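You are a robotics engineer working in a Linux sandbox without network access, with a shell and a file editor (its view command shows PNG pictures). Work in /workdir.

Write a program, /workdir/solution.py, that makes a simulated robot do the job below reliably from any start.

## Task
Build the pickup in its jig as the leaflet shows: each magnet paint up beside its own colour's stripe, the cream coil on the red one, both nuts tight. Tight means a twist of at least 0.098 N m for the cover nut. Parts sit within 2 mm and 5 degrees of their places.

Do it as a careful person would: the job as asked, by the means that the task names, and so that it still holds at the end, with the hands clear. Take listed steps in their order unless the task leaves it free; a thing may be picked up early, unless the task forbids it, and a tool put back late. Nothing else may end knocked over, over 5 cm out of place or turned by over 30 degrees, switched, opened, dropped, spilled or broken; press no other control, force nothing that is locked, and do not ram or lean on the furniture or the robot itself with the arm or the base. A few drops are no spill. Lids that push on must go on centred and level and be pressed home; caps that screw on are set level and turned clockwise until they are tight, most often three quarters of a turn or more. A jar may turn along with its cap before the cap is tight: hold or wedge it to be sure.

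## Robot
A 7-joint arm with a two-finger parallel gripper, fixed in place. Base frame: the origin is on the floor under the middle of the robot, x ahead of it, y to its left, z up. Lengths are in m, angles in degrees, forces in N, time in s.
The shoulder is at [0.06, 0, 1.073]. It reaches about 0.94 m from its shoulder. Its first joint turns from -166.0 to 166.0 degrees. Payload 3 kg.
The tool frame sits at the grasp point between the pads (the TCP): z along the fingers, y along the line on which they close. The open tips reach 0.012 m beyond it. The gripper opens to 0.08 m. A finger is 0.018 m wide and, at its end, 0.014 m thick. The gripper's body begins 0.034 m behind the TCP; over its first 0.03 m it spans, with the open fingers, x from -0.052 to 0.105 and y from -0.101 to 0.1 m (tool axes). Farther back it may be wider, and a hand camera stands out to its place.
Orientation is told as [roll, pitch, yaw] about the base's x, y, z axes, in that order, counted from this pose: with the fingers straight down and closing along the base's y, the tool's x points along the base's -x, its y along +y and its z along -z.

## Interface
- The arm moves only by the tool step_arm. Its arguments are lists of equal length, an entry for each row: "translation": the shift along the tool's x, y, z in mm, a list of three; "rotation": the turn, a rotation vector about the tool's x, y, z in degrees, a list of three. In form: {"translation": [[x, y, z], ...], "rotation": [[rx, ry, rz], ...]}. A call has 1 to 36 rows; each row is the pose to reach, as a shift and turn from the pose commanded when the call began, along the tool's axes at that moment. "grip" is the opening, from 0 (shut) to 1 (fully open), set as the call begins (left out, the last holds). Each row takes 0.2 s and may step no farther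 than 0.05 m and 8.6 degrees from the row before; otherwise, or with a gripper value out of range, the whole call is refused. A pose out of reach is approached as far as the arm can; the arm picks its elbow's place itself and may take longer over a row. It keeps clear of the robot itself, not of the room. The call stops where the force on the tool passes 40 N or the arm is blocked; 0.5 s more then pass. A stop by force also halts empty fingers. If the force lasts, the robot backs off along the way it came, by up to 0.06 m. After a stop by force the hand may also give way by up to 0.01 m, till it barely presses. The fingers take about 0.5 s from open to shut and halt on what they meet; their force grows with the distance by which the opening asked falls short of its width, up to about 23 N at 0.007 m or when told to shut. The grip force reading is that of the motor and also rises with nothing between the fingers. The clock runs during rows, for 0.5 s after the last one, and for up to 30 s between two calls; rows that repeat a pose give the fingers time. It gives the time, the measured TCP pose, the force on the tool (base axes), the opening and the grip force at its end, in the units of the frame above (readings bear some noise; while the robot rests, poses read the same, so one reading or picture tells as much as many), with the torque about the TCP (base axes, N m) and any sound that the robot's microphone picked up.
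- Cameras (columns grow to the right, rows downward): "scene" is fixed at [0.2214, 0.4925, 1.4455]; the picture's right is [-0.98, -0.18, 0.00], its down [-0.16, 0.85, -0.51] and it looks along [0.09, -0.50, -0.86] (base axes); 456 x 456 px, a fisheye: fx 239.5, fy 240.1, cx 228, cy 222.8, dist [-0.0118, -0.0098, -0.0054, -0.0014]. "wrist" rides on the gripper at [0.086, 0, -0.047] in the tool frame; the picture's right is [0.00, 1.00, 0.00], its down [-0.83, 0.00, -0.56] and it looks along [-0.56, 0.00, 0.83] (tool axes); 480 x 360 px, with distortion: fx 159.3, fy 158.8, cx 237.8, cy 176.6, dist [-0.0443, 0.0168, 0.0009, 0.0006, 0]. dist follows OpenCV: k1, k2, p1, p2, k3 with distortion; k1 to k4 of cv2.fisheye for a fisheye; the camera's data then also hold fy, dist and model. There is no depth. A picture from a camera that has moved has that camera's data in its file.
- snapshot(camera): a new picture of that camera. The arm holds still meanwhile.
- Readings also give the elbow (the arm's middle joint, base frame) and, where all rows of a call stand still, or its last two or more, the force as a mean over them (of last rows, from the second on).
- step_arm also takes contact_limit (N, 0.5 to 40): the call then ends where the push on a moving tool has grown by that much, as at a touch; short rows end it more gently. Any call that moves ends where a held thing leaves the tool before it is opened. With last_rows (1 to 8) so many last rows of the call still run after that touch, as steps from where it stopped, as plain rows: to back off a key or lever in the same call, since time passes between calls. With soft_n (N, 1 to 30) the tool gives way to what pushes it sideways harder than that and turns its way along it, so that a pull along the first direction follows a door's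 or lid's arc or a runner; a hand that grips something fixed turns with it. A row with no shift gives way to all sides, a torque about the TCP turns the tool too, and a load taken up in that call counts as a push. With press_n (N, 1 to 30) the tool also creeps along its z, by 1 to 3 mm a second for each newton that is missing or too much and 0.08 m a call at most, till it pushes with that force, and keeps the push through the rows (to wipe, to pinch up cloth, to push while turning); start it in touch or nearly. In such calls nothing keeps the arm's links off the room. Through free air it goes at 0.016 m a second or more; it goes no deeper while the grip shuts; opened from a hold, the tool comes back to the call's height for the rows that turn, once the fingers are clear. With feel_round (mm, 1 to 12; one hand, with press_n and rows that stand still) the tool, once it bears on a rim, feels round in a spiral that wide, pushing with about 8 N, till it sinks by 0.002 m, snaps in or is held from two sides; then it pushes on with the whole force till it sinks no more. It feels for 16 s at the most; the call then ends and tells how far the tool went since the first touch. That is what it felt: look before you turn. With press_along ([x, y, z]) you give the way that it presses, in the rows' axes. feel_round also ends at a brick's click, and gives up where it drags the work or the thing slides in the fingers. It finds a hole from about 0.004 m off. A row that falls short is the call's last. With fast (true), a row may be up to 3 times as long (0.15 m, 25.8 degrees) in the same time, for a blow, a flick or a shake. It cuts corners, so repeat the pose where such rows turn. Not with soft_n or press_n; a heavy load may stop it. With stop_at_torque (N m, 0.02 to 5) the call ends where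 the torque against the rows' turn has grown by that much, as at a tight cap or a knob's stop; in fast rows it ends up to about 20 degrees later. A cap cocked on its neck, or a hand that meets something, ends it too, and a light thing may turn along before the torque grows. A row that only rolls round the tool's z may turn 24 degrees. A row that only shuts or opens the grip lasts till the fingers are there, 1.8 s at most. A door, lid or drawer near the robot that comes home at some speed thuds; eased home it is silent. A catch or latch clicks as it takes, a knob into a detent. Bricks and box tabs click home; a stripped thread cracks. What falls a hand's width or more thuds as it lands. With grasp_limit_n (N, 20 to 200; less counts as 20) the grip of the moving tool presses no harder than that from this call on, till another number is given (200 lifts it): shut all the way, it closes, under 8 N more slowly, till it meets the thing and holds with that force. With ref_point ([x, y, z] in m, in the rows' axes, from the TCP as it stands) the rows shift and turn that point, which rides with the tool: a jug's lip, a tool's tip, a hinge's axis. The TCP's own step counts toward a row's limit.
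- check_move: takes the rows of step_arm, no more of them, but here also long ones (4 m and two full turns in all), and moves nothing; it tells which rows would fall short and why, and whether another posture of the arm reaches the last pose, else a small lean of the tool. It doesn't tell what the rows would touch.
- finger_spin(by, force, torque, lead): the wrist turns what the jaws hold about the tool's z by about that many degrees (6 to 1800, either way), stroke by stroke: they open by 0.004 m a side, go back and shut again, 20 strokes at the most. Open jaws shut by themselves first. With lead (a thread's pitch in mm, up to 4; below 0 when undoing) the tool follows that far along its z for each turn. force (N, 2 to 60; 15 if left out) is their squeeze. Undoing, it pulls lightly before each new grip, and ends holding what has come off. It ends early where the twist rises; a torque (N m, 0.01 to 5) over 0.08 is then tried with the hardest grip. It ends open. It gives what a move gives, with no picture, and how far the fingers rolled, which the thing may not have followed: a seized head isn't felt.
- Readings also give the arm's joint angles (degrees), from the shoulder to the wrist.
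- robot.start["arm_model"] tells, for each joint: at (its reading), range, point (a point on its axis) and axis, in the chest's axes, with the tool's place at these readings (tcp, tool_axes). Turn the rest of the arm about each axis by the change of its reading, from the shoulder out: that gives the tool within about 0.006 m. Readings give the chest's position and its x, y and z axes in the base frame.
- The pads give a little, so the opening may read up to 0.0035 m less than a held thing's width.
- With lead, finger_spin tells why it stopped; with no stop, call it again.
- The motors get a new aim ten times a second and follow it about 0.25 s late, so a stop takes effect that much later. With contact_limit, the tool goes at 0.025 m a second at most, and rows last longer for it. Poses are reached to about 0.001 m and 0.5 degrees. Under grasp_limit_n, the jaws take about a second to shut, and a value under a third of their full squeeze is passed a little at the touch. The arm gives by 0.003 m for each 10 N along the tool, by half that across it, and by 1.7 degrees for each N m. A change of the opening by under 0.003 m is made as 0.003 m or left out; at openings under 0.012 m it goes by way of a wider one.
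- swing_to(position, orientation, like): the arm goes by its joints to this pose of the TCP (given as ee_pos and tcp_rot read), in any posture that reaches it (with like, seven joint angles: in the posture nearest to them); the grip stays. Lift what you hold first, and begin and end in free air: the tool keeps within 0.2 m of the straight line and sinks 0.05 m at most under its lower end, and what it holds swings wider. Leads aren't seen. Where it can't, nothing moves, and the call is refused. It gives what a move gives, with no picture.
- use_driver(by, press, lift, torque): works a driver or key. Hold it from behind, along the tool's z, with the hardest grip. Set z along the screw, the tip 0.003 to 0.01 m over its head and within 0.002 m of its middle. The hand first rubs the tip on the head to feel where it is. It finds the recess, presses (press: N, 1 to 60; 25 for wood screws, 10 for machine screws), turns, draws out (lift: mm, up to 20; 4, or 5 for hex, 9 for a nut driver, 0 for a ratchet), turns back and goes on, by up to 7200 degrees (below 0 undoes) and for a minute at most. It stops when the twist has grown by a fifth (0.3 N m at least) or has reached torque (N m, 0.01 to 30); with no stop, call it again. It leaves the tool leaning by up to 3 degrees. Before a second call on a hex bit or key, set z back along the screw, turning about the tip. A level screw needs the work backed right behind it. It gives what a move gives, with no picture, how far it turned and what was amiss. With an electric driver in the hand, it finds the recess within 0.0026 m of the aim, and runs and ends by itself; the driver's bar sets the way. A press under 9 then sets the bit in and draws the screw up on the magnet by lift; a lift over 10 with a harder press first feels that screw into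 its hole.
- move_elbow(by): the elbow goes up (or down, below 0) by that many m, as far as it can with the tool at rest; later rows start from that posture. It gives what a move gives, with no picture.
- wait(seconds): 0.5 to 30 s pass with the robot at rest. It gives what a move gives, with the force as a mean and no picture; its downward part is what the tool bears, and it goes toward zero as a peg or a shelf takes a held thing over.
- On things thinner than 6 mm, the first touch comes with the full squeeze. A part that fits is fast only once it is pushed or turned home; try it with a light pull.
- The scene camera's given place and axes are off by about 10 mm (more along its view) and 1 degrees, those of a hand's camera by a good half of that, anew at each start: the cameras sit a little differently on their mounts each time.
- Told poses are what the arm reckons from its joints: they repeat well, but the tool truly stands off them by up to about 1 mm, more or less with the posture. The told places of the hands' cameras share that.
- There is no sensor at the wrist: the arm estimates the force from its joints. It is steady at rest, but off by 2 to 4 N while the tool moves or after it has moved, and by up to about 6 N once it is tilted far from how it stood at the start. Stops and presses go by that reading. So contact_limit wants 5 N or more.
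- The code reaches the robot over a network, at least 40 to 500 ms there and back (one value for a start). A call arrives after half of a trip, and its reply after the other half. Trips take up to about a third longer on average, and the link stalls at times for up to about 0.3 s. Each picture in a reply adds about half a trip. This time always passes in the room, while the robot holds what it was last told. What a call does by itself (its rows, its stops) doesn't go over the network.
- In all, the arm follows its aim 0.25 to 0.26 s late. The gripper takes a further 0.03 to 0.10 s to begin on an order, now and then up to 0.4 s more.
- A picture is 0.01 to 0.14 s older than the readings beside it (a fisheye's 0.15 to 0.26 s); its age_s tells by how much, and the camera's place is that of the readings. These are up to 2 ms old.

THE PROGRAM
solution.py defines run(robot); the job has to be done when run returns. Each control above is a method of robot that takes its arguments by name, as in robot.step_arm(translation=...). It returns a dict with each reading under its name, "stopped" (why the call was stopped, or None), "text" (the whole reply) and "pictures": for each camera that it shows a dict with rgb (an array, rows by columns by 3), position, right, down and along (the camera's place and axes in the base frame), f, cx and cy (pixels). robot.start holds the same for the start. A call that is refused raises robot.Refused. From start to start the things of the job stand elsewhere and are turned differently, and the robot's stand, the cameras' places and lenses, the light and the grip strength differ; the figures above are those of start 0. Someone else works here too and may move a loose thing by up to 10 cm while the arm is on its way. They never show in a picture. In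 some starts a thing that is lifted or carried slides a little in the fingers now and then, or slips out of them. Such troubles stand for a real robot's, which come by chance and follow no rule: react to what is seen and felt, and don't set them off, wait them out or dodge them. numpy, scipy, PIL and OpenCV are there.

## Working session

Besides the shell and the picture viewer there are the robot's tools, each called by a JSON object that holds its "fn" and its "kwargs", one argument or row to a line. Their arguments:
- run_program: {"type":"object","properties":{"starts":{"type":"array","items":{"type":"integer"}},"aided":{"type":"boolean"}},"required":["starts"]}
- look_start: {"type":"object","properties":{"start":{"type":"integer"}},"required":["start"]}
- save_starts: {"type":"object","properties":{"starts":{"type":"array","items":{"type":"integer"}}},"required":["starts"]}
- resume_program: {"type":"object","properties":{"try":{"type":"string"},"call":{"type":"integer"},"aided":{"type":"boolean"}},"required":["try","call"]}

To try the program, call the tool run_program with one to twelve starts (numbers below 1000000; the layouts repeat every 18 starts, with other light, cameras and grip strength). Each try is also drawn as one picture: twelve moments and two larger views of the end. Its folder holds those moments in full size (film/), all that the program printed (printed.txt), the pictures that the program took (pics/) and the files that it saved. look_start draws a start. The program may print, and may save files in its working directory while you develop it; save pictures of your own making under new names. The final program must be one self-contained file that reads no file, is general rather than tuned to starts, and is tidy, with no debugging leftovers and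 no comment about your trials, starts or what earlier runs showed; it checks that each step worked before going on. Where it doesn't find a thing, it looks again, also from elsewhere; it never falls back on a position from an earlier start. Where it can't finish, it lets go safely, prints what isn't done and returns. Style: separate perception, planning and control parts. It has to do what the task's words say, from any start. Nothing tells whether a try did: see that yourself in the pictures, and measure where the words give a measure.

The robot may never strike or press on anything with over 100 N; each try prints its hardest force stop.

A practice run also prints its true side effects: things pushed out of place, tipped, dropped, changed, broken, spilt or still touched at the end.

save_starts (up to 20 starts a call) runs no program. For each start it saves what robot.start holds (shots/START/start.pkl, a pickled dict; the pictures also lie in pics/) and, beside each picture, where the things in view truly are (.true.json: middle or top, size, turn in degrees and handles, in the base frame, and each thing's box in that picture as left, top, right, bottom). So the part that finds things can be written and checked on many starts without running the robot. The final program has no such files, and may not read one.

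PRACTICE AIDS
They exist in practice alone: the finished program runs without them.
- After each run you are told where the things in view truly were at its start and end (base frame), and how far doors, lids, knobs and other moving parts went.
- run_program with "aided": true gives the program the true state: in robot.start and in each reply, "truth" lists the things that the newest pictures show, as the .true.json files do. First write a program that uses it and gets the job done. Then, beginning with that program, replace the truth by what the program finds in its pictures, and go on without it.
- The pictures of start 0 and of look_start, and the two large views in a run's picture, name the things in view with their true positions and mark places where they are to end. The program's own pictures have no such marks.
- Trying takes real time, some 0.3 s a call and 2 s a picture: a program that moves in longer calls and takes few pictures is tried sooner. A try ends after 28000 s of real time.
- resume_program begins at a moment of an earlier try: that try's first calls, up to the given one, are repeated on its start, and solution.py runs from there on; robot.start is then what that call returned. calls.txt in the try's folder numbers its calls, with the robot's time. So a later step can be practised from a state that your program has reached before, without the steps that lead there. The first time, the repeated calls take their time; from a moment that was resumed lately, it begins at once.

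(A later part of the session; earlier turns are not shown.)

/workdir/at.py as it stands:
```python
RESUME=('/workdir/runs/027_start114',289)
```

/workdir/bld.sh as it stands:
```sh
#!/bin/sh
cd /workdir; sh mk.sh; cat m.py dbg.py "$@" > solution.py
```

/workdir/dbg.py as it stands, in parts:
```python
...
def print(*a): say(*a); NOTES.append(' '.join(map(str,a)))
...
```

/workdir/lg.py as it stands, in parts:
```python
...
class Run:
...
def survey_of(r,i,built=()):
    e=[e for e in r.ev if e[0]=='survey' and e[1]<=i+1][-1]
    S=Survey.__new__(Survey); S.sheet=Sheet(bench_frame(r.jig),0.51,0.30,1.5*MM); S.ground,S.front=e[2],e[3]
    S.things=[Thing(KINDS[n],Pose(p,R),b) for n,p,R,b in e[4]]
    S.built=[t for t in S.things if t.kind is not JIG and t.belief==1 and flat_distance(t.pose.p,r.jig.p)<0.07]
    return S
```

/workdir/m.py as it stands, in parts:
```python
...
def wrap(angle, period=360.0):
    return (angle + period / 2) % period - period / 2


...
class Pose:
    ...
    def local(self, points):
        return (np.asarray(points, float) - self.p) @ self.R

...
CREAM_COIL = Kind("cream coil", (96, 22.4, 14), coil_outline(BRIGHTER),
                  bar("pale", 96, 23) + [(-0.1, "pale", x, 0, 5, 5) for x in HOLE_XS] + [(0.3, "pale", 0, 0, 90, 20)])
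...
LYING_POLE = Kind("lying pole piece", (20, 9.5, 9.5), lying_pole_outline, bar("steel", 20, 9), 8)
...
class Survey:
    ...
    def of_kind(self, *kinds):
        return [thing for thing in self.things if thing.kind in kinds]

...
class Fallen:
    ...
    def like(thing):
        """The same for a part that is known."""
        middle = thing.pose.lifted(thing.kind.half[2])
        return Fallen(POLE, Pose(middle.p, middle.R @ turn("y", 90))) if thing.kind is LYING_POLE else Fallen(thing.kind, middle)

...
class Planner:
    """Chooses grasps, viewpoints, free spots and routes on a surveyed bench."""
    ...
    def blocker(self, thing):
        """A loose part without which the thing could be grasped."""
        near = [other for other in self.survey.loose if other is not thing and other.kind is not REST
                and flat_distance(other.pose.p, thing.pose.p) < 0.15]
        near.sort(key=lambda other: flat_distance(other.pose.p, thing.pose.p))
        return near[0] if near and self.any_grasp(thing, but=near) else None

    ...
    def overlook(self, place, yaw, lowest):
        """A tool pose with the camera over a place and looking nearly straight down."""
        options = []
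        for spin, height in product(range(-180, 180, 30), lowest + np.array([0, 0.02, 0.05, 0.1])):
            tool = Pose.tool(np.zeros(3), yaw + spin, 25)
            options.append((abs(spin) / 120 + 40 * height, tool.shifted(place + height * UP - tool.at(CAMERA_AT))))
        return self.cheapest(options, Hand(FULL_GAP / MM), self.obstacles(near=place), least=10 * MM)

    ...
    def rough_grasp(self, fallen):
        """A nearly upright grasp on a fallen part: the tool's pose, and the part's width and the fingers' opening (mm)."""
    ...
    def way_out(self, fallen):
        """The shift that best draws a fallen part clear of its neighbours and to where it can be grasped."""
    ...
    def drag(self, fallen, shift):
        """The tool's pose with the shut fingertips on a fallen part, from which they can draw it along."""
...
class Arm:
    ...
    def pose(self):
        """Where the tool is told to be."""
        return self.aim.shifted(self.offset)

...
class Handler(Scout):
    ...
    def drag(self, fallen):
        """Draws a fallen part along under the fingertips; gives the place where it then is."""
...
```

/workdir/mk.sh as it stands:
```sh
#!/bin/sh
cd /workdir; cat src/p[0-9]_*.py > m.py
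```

{"fn": "resume_program", "kwargs": {
  "try": "027_start114",
  "call": 289,
  "aided": true
}}

```text
start 114: the program ran to its end; ended at 730 s after 94 calls; force stops 0; side effects: none; picture: runs/029_start114/film.png
truly, at the start (base frame, m): baseplate middle [0.356, 0.314, 0.758], turned -5.0 degrees; red magnet middle [0.379, 0.57, 0.757], turned -45.0 degrees; cream coil middle [0.629, 0.083, 0.747], turned 78.0 degrees; blue magnet middle [0.417, 0.608, 0.757], turned -45.0 degrees; black coil middle [0.49, 0.202, 0.747], turned -70.0 degrees; pole piece middle [0.244, 0.403, 0.75], turned 52.0 degrees; pole piece middle [0.315, 0.561, 0.75], turned -2.0 degrees; pickup cover middle [0.645, 0.262, 0.748], turned -58.0 degrees; pole holder middle [0.288, 0.486, 0.748], turned -45.0 degrees
truly, at the end (base frame, m): baseplate middle [0.494, 0.401, 0.77], turned 135.0 degrees; red magnet middle [0.33, 0.354, 0.743], turned 136.0 degrees; cream coil middle [0.629, 0.083, 0.747], turned 78.0 degrees; blue magnet middle [0.417, 0.608, 0.757], turned -45.0 degrees; black coil middle [0.49, 0.202, 0.747], turned -70.0 degrees; pole piece middle [0.244, 0.403, 0.75], turned 52.0 degrees; pole piece middle [0.315, 0.561, 0.75], turned -2.0 degrees; pickup cover middle [0.645, 0.262, 0.748], turned -58.0 degrees; pole holder middle [0.288, 0.486, 0.748], turned -45.0 degrees; magnet rest middle [0.398, 0.589, 0.747], turned -45.0 degrees
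```

```bash
cd /workdir && cut -c1-220 runs/029_start114/trace.txt
```

```text
[2|1] retrieve
[23|11]     FOUND red magnet [ -16. -120.   -9.] upright tilt 0 bench True down True | true [-0.8 -1.1 -0. ] tilt 180 yaw 0
[23|11]  turn_over
[23|11]   lift_off
[28|13]    lower off [ 0.13 -0.46  0.39]
[31|14]    set_down
[33|15]       held red magnet [-0.1 -0.8 -0.6] tilt 180 vs 0 yaw -1
[35|16]        held red magnet [ 0.6 -0.9 -0.3] tilt 180 vs 0 yaw -1
[35|16]     lower off [ 0.06 -0.64  0.2 ]
[59|26]     FOUND red magnet [ -15. -150.   -9.] upright tilt 0 bench True down True | true [-1.3 -0.9 -0. ] tilt 180 yaw -1
[59|26]  turn_over
[64|28]   lower off [ 0.2  -0.23  0.15]
[92|39]     FOUND red magnet [ -82. -150.   -9.] upright tilt 0 bench True down False | true [-0.7 -0.4 -0. ] tilt 0 yaw 1
[92|39]  visit red magnet[ -82. -150.  -12.]b3.00
[94|40]      seen red magnet 1 shown 0.90 moved [-0.1  1. ] 0.6 | true [-0.6 -1.5  0. ] 0.0 tilt 0
```

View /workdir/runs/029_start114/film.png

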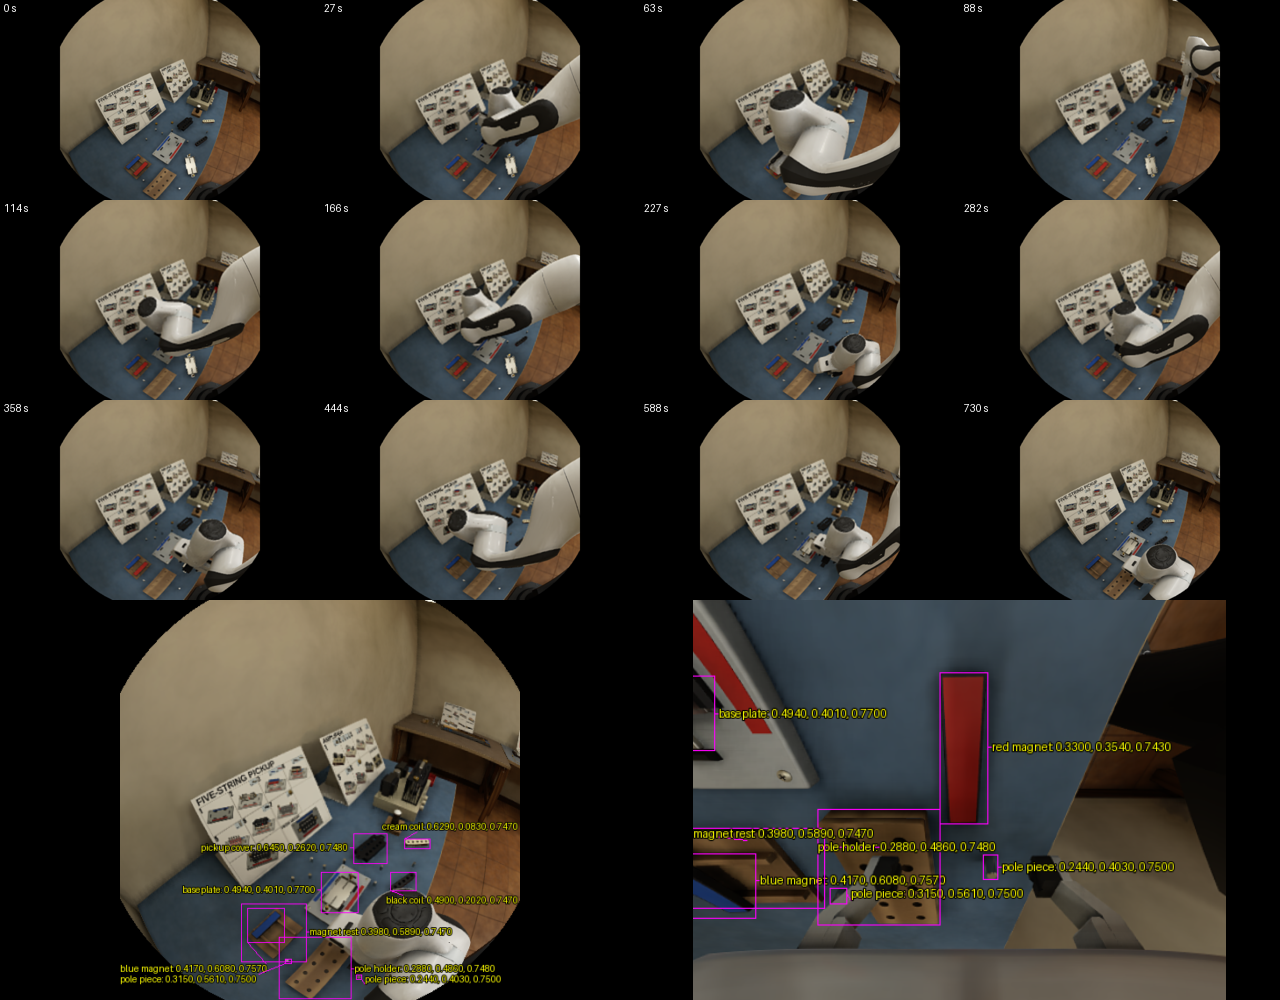

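```bash
cd /workdir && echo "RESUME=('/workdir/runs/028_start1020',256)" > at.py; sh bld.sh res.py at.py
```

```text
(no output)
```

{"fn": "resume_program", "kwargs": {
  "try": "028_start1020",
  "call": 256,
  "aided": true
}}

```text
start 1020: the program ran to its end; ended at 466 s after 67 calls; force stops 0; side effects: none; picture: runs/030_start1020/film.png
truly, at the start (base frame, m): baseplate middle [0.249, 0.449, 0.758], turned -17.0 degrees; red magnet middle [0.185, 0.738, 0.757], turned -42.0 degrees; cream coil middle [0.365, 0.269, 0.747], turned -52.0 degrees; blue magnet middle [0.22, 0.779, 0.757], turned -42.0 degrees; black coil middle [0.411, 0.425, 0.747], turned -34.0 degrees; pole piece middle [0.172, 0.531, 0.75], turned -134.0 degrees; pole piece middle [0.291, 0.634, 0.762], turned 132.0 degrees; pole piece middle [0.066, 0.579, 0.75], turned -60.0 degrees; pole piece middle [-0.019, 0.727, 0.75], turned 35.0 degrees; pole piece middle [0.266, 0.824, 0.75], turned 78.0 degrees; pole piece middle [0.357, 0.658, 0.75], turned 65.0 degrees; pole piece middle [0.133, 0.482, 0.75], turned -72.0 degrees; pole piece middle [0.119, 0.805, 0.75], turned -171.0 degrees; pole piece middle [0.017, 0.605, 0.75], turned 160.0 degrees; pickup cover middle [0.577, 0.455, 0.748], turned 110.0 degrees; cover nut middle [0.453, 0.594, 0.745], turned 11.0 degrees
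truly, at the end (base frame, m): baseplate middle [0.317, 0.578, 0.77], turned -45.0 degrees; red magnet middle [0.309, 0.569, 0.757], turned -45.0 degrees; cream coil middle [0.372, 0.252, 0.747], turned 135.0 degrees; black coil middle [0.326, 0.588, 0.767], turned -45.0 degrees; pole piece middle [0.29, 0.317, 0.75], turned -155.0 degrees; pickup cover middle [0.577, 0.455, 0.748], turned 110.0 degrees; burnt valve middle [0.552, 0.315, 0.786], turned -45.0 degrees; valve holder middle [0.552, 0.315, 0.75], turned -41.0 degrees; cage nut middle [0.628, 0.216, 0.905], turned -45.0 degrees; rectifier valve middle [0.655, 0.189, 0.843], turned -45.0 degrees; power valve middle [0.693, 0.151, 0.846], turned -45.0 degrees; valve cage middle [0.694, 0.15, 0.864], turned -45.0 degrees; amplifier chassis middle [0.722, 0.177, 0.826], turned -45.0 degrees; pole holder middle [0.112, 0.663, 0.748], turned -45.0 degrees; shield can middle [0.733, 0.112, 0.842], turned -45.0 degrees
```

```bash
cd /workdir && cut -c1-220 runs/030_start1020/trace.txt; cat > t61.py <<'E'
from lg import *
r=Run(27,113); S=survey_of(r,622); P=Planner(S,[])
c=S.of_kind(LYING_POLE)[0]; S.things.remove(c); f=Fallen.like(c); t0=time.time()
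sh=P.way_out(f); t=P.drag(f,sh); print(sh@r.jig.R*1000,r.jig.local(t.p)*1000,wrap(t.yaw-r.jig.yaw),t.tilt,t.R[:,2]@r.jig.R,time.time()-t0)
r=Run(28,1015); S=survey_of(r,99); P=Planner(S,[]);c=S.of_kind(CREAM_COIL)[0]; print(P.blocker(c), P.overlook(c.pose.p,r.jig.yaw+90,0.12).p); S.things.remove(c); f=Fallen.like(c); t0=time.time()
print(P.rough_grasp(f))
sh=P.way_out(f); t=P.drag(f,sh); print(sh@r.jig.R*1000,r.jig.local(t.p)*1000,wrap(t.yaw-r.jig.yaw),t.tilt,t.R[:,2]@r.jig.R,time.time()-t0)
E
python t61.py
```

```text
[2|1] retrieve
[14|7]     FOUND cream coil [ 250. -222.   -1.] sideways tilt 90 bench True down False | true [-0.2 -1.5 -0.2] tilt 90 yaw -1
[14|7]  topple
[14|7]   lift_off
[19|9]    lower off [-0.08  0.03  0.  ]
[22|10]    set_down
[24|11]       held cream coil [-1.3 -0.2 -4.4] tilt 91 vs 0 yaw -180
[25|11]        ! step_arm stopped in row 7: the force on the tool changed by as much as was aske F [-1.0, 1.3, -1.6] gap 0.0139 []
[26|12]        held cream coil [-1.8  0.  -4. ] tilt 91 vs 0 yaw -180
[26|12]     lower off [-0.04 -0.01  0.54]
[42|18]     FOUND cream coil [ 271. -165.   -1.] sideways tilt 90 bench True down False | true [ 0.6 -0.4 -0.2] tilt 91 yaw 0
[42|18]  topple
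[47|20]   lower off [ 0.35 -0.19  0.47]
[63|26]     FOUND cream coil [ 271. -191.   -5.] upright tilt 0 bench True down False | true [-0.1  0.2 -0. ] tilt 0 yaw 1
[63|26]  visit cream coil[ 271. -191.  -12.]b3.00
[65|27]      seen cream coil 1 shown 1.00 moved [-0.5  0.4] 0.7 | true [ 0.4 -0.2  0. ] 0.5 tilt 0
[67|28]      seen cream coil 2 shown 1.00 moved [-0.  0.] 0.0 | true [ 0.5 -0.3  0. ] 0.5 tilt 0
[67|28]     way round 1.84 1
[ 17.771 -24.17    0.   ] [-133.794  126.151    9.774] 150.03124653130476 12.000000000000018 [-0.18   0.104 -0.978] 3.170889139175415
None [0.447 0.248 0.781]
None
[-27.227 -12.598   0.   ] [ 324.615 -117.301   14.3  ] 75.0301297482967 0.0 [ 0.  0. -1.] 7.694371938705444
```

```bash
cd /workdir && sh bld.sh && rm -rf src_v3 && cp -r src src_v3
```

```text
(no output)
```

{"fn": "run_program", "kwargs": {
  "starts": [1033,1036,1023,1024,1025,1027],
  "aided": true
}}

```text
start 1033: the program ran to its end; ended at 2251 s after 1093 calls; force stops 0; side effects: none; picture: runs/031_start1033/film.png
truly, at the start (base frame, m): baseplate middle [0.231, 0.439, 0.758], turned 56.0 degrees; red magnet middle [0.207, 0.725, 0.757], turned -68.0 degrees; cream coil middle [0.503, 0.233, 0.747], turned 100.0 degrees; blue magnet middle [0.257, 0.746, 0.757], turned -68.0 degrees; black coil middle [0.333, 0.378, 0.747], turned -21.0 degrees; pole piece middle [0.073, 0.72, 0.75], turned -104.0 degrees; pole piece middle [0.185, 0.825, 0.75], turned 97.0 degrees; pole piece middle [0.239, 0.352, 0.75], turned -28.0 degrees; pole piece middle [0.332, 0.544, 0.762], turned -40.0 degrees; pole piece middle [0.298, 0.637, 0.745], turned 45.0 degrees; pole piece middle [0.259, 0.617, 0.75], turned 70.0 degrees; pole piece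 middle [0.018, 0.64, 0.75], turned 105.0 degrees; pole piece middle [0.376, 0.53, 0.762], turned 8.0 degrees; pole piece middle [0.387, 0.431, 0.75], turned 113.0 degrees; pickup cover middle [0.524, 0.421, 0.748], turned -64.0 degrees; cover nut middle [0.494, 0.571, 0.745], turned -60.0 degrees
truly, at the end (base frame, m): pickup cover middle [0.353, 0.543, 0.769], turned -45.0 degrees; cover nut middle [0.396, 0.5, 0.783], turned -34.0 degrees; cover nut middle [0.309, 0.586, 0.783], turned -83.0 degrees; pickup leaflet middle [0.49, 0.827, 0.873], turned -34.0 degrees; magnet rest middle [0.232, 0.735, 0.747], turned -68.0 degrees; pole holder middle [0.147, 0.628, 0.748], turned -45.0 degrees; burnt valve middle [0.587, 0.28, 0.786], turned -45.0 degrees; valve holder middle [0.587, 0.28, 0.75], turned -41.0 degrees
['1x SLIP black coil step 3', '1x Setback: the black coil has slipped from the fingers', "1x Setback: the pole piece isn't where it was seen", "1x Setback: the nut isn't where it was seen", '1x The pickup is built.']
END todo 0 calls 1093 pics 368 t 2251.1 MB 658 cpu 101

start 1036: the program ran to its end; ended at 2042 s after 1112 calls; force stops 0; side effects: none; picture: runs/031_start1036/film.png
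truly, at the start (base frame, m): baseplate middle [0.424, 0.319, 0.758], turned -12.0 degrees; red magnet middle [0.665, 0.491, 0.757], turned -74.0 degrees; cream coil middle [0.426, 0.212, 0.747], turned 145.0 degrees; blue magnet middle [0.717, 0.506, 0.757], turned -74.0 degrees; black coil middle [0.555, 0.051, 0.747], turned -95.0 degrees; pole piece middle [0.395, 0.446, 0.75], turned -67.0 degrees; pole piece middle [0.531, 0.642, 0.75], turned 153.0 degrees; pole piece middle [0.447, 0.459, 0.745], turned -85.0 degrees; pole piece middle [0.514, 0.391, 0.75], turned 134.0 degrees; pole piece middle [0.521, 0.313, 0.75], turned 52.0 degrees; pickup cover middle [0.642, 0.116, 0.748], turned 91.0 degrees; cover nut middle [0.715, 0.107, 0.745], turned -22.0 degrees; cover nut middle [0.752, -0.002, 0.745], turned -115.0 degrees; pole holder middle [0.508, 0.522, 0.748], turned -91.0 degrees
truly, at the end (base frame, m): pickup cover middle [0.582, 0.285, 0.769], turned 90.0 degrees; cover nut middle [0.583, 0.224, 0.783], turned -5.0 degrees; cover nut middle [0.583, 0.346, 0.783], turned -76.0 degrees; pickup leaflet middle [0.908, 0.304, 0.873], turned -96.0 degrees; magnet rest middle [0.691, 0.499, 0.747], turned -74.0 degrees; burnt valve middle [0.563, -0.067, 0.786], turned -90.0 degrees; pole holder middle [0.508, 0.522, 0.748], turned -91.0 degrees; valve holder middle [0.563, -0.067, 0.75], turned -86.0 degrees
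['1x SLIP baseplate step 0', '1x Setback: the baseplate has slipped from the fingers', '1x SLIP pole piece step 11', '1x Setback: the pole piece has slipped from the fingers', '1x Setback: the fingers shut to 0 mm on the pole piece', "1x Setback: the pole piece isn't where it was seen", '1x SLIP nut step 16', '1x Setback: the nut has slipped from the fingers', '1x The pickup is built.']
END todo 0 calls 1112 pics 391 t 2042.2 MB 668 cpu 130

start 1023: the program ran to its end; ended at 1897 s after 1110 calls; force stops 0; side effects: none; picture: runs/031_start1023/film.png
truly, at the start (base frame, m): baseplate middle [0.384, 0.325, 0.758], turned 139.0 degrees; red magnet middle [0.432, 0.583, 0.757], turned -48.0 degrees; cream coil middle [0.584, 0.176, 0.747], turned 8.0 degrees; blue magnet middle [0.471, 0.619, 0.757], turned -48.0 degrees; black coil middle [0.516, 0.27, 0.747], turned -11.0 degrees; pole piece middle [0.488, 0.353, 0.762], turned -154.0 degrees; pole piece middle [0.14, 0.468, 0.75], turned -122.0 degrees; pole piece middle [0.216, 0.416, 0.75], turned 91.0 degrees; pole piece middle [0.416, 0.714, 0.75], turned 63.0 degrees; pole piece middle [0.278, 0.522, 0.76], turned -94.0 degrees; pole piece middle [0.282, 0.336, 0.75], turned -82.0 degrees; pole piece middle [0.392, 0.398, 0.75], turned 35.0 degrees; pole piece middle [0.496, 0.427, 0.762], turned -80.0 degrees; pole piece middle [0.301, 0.386, 0.75], turned 151.0 degrees; pole piece middle [0.344, 0.551, 0.75], turned -51.0 degrees; pickup cover middle [0.655, 0.271, 0.748], turned -48.0 degrees
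truly, at the end (base frame, m): pickup cover middle [0.493, 0.402, 0.769], turned -45.0 degrees; cover nut middle [0.536, 0.358, 0.783], turned -61.0 degrees; cover nut middle [0.45, 0.445, 0.783], turned 17.0 degrees; pickup leaflet middle [0.652, 0.691, 0.873], turned -51.0 degrees; magnet rest middle [0.451, 0.601, 0.747], turned -48.0 degrees; pole holder middle [0.289, 0.486, 0.748], turned -45.0 degrees; burnt valve middle [0.728, 0.138, 0.786], turned -45.0 degrees; valve holder middle [0.728, 0.138, 0.75], turned -41.0 degrees
['1x SLIP pole piece step 9', '3x Setback: the pole piece has slipped from the fingers', '2x SLIP pole piece step 10', '1x The pickup is built.']
END todo 0 calls 1110 pics 401 t 1896.8 MB 661 cpu 112

start 1024: the program ran to its end; ended at 1958 s after 869 calls; force stops 0; side effects: none; picture: runs/031_start1024/film.png
truly, at the start (base frame, m): baseplate middle [0.187, 0.497, 0.758], turned -42.0 degrees; red magnet middle [0.255, 0.746, 0.757], turned -31.0 degrees; cream coil middle [0.453, 0.311, 0.747], turned 6.0 degrees; blue magnet middle [0.283, 0.792, 0.757], turned -31.0 degrees; black coil middle [0.5, 0.376, 0.747], turned -43.0 degrees; pole piece middle [0.421, 0.713, 0.75], turned -131.0 degrees; pole piece middle [0.11, 0.635, 0.75], turned -72.0 degrees; pole piece middle [0.299, 0.521, 0.75], turned -55.0 degrees; pole piece middle [0.46, 0.66, 0.75], turned -82.0 degrees; pole piece middle [0.324, 0.458, 0.75], turned 85.0 degrees; pole piece middle [0.385, 0.408, 0.75], turned 67.0 degrees; pole piece middle [0.308, 0.419, 0.75], turned 173.0 degrees; pole piece middle [0.326, 0.672, 0.745], turned -135.0 degrees; pole piece middle [0.087, 0.609, 0.75], turned -113.0 degrees; pole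 piece middle [0.277, 0.449, 0.75], turned 109.0 degrees; pickup cover middle [0.543, 0.439, 0.748], turned -48.0 degrees
truly, at the end (base frame, m): pickup cover middle [0.388, 0.578, 0.769], turned 135.0 degrees; cover nut middle [0.344, 0.621, 0.783], turned 51.0 degrees; cover nut middle [0.431, 0.536, 0.783], turned -131.0 degrees; pickup leaflet middle [0.646, 0.753, 0.873], turned -34.0 degrees; magnet rest middle [0.269, 0.769, 0.747], turned -31.0 degrees; pole holder middle [0.183, 0.663, 0.748], turned -45.0 degrees; burnt valve middle [0.622, 0.315, 0.786], turned -45.0 degrees; valve holder middle [0.622, 0.315, 0.75], turned -41.0 degrees
["1x Setback: the cream coil isn't where it was seen", '1x The pickup is built.']
END todo 0 calls 869 pics 302 t 1957.5 MB 570 cpu 66

start 1025: the program ran to its end; ended at 2057 s after 1160 calls; force stops 0; side effects: none; picture: runs/031_start1025/film.png
truly, at the start (base frame, m): baseplate middle [0.374, 0.25, 0.758], turned -167.0 degrees; red magnet middle [0.446, 0.528, 0.757], turned -54.0 degrees; cream coil middle [0.589, 0.073, 0.747], turned 98.0 degrees; blue magnet middle [0.49, 0.56, 0.757], turned -54.0 degrees; black coil middle [0.607, 0.211, 0.747], turned -111.0 degrees; pole piece middle [0.174, 0.504, 0.75], turned 36.0 degrees; pole piece middle [0.214, 0.328, 0.75], turned -130.0 degrees; pole piece middle [0.265, 0.311, 0.75], turned -150.0 degrees; pole piece middle [0.337, 0.51, 0.75], turned -17.0 degrees; pole piece middle [0.157, 0.379, 0.75], turned 91.0 degrees; pickup cover middle [0.795, 0.219, 0.748], turned -139.0 degrees; pole holder middle [0.289, 0.416, 0.748], turned -45.0 degrees
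truly, at the end (base frame, m): pickup cover middle [0.494, 0.331, 0.769], turned -45.0 degrees; cover nut middle [0.45, 0.374, 0.783], turned 45.0 degrees; cover nut middle [0.567, 0.23, 0.745], turned 101.0 degrees; pickup leaflet middle [0.734, 0.559, 0.873], turned -49.0 degrees; magnet rest middle [0.468, 0.544, 0.747], turned -54.0 degrees; pole holder middle [0.289, 0.416, 0.748], turned -45.0 degrees; burnt valve middle [0.728, 0.068, 0.786], turned -45.0 degrees; valve holder middle [0.728, 0.068, 0.75], turned -41.0 degrees
['1x SLIP cream coil step 4', '1x Setback: the cream coil has slipped from the fingers', '1x SLIP pole piece step 13', '1x Setback: the pole piece has slipped from the fingers', '1x SLIP lying pole piece step 14', '1x Setback: the lying pole piece has slipped from the fingers', '1x SLIP nut step 17', '1x Setback: the nut has slipped from the fingers', '1x The pickup is built.']
END todo 0 calls 1160 pics 424 t 2057.1 MB 668 cpu 129

start 1027: the program ran to its end; ended at 1819 s after 981 calls; force stops 1, the hardest at 40 N; side effects: none; picture: runs/031_start1027/film.png
truly, at the start (base frame, m): baseplate middle [0.262, 0.376, 0.758], turned -153.0 degrees; red magnet middle [0.202, 0.631, 0.757], turned -42.0 degrees; cream coil middle [0.36, 0.245, 0.747], turned 34.0 degrees; blue magnet middle [0.238, 0.672, 0.757], turned -42.0 degrees; black coil middle [0.523, 0.336, 0.747], turned -173.0 degrees; pole piece middle [0.385, 0.626, 0.75], turned -118.0 degrees; pole piece middle [0.292, 0.581, 0.75], turned 114.0 degrees; pole piece middle [0.369, 0.566, 0.75], turned -177.0 degrees; pole piece middle [0.326, 0.508, 0.762], turned 40.0 degrees; pole piece middle [0.384, 0.561, 0.745], turned 139.0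 degrees; pickup cover middle [0.458, 0.498, 0.748], turned 129.0 degrees; cover nut middle [0.467, 0.399, 0.745], turned 127.0 degrees; cover nut middle [0.677, 0.363, 0.745], turned 78.0 degrees; burnt valve middle [0.587, 0.209, 0.786], turned -45.0 degrees; cage nut middle [0.663, 0.11, 0.905], turned -45.0 degrees; valve holder middle [0.587, 0.209, 0.75], turned -41.0 degrees
truly, at the end (base frame, m): pickup cover middle [0.352, 0.472, 0.769], turned 136.0 degrees; cover nut middle [0.395, 0.43, 0.783], turned 95.0 degrees; cover nut middle [0.309, 0.515, 0.783], turned 178.0 degrees; pickup leaflet middle [0.502, 0.726, 0.873], turned -53.0 degrees; magnet rest middle [0.22, 0.651, 0.747], turned -42.0 degrees; pole holder middle [0.147, 0.557, 0.748], turned -45.0 degrees; burnt valve middle [0.587, 0.209, 0.786], turned -45.0 degrees; valve holder middle [0.587, 0.209, 0.75], turned -41.0 degrees
['1x Setback: the arm fell short of its aim', '1x Setback: the red magnet stops short of its seat', '1x The pickup is built.']
END todo 0 calls 981 pics 339 t 1819.2 MB 674 cpu 96
```

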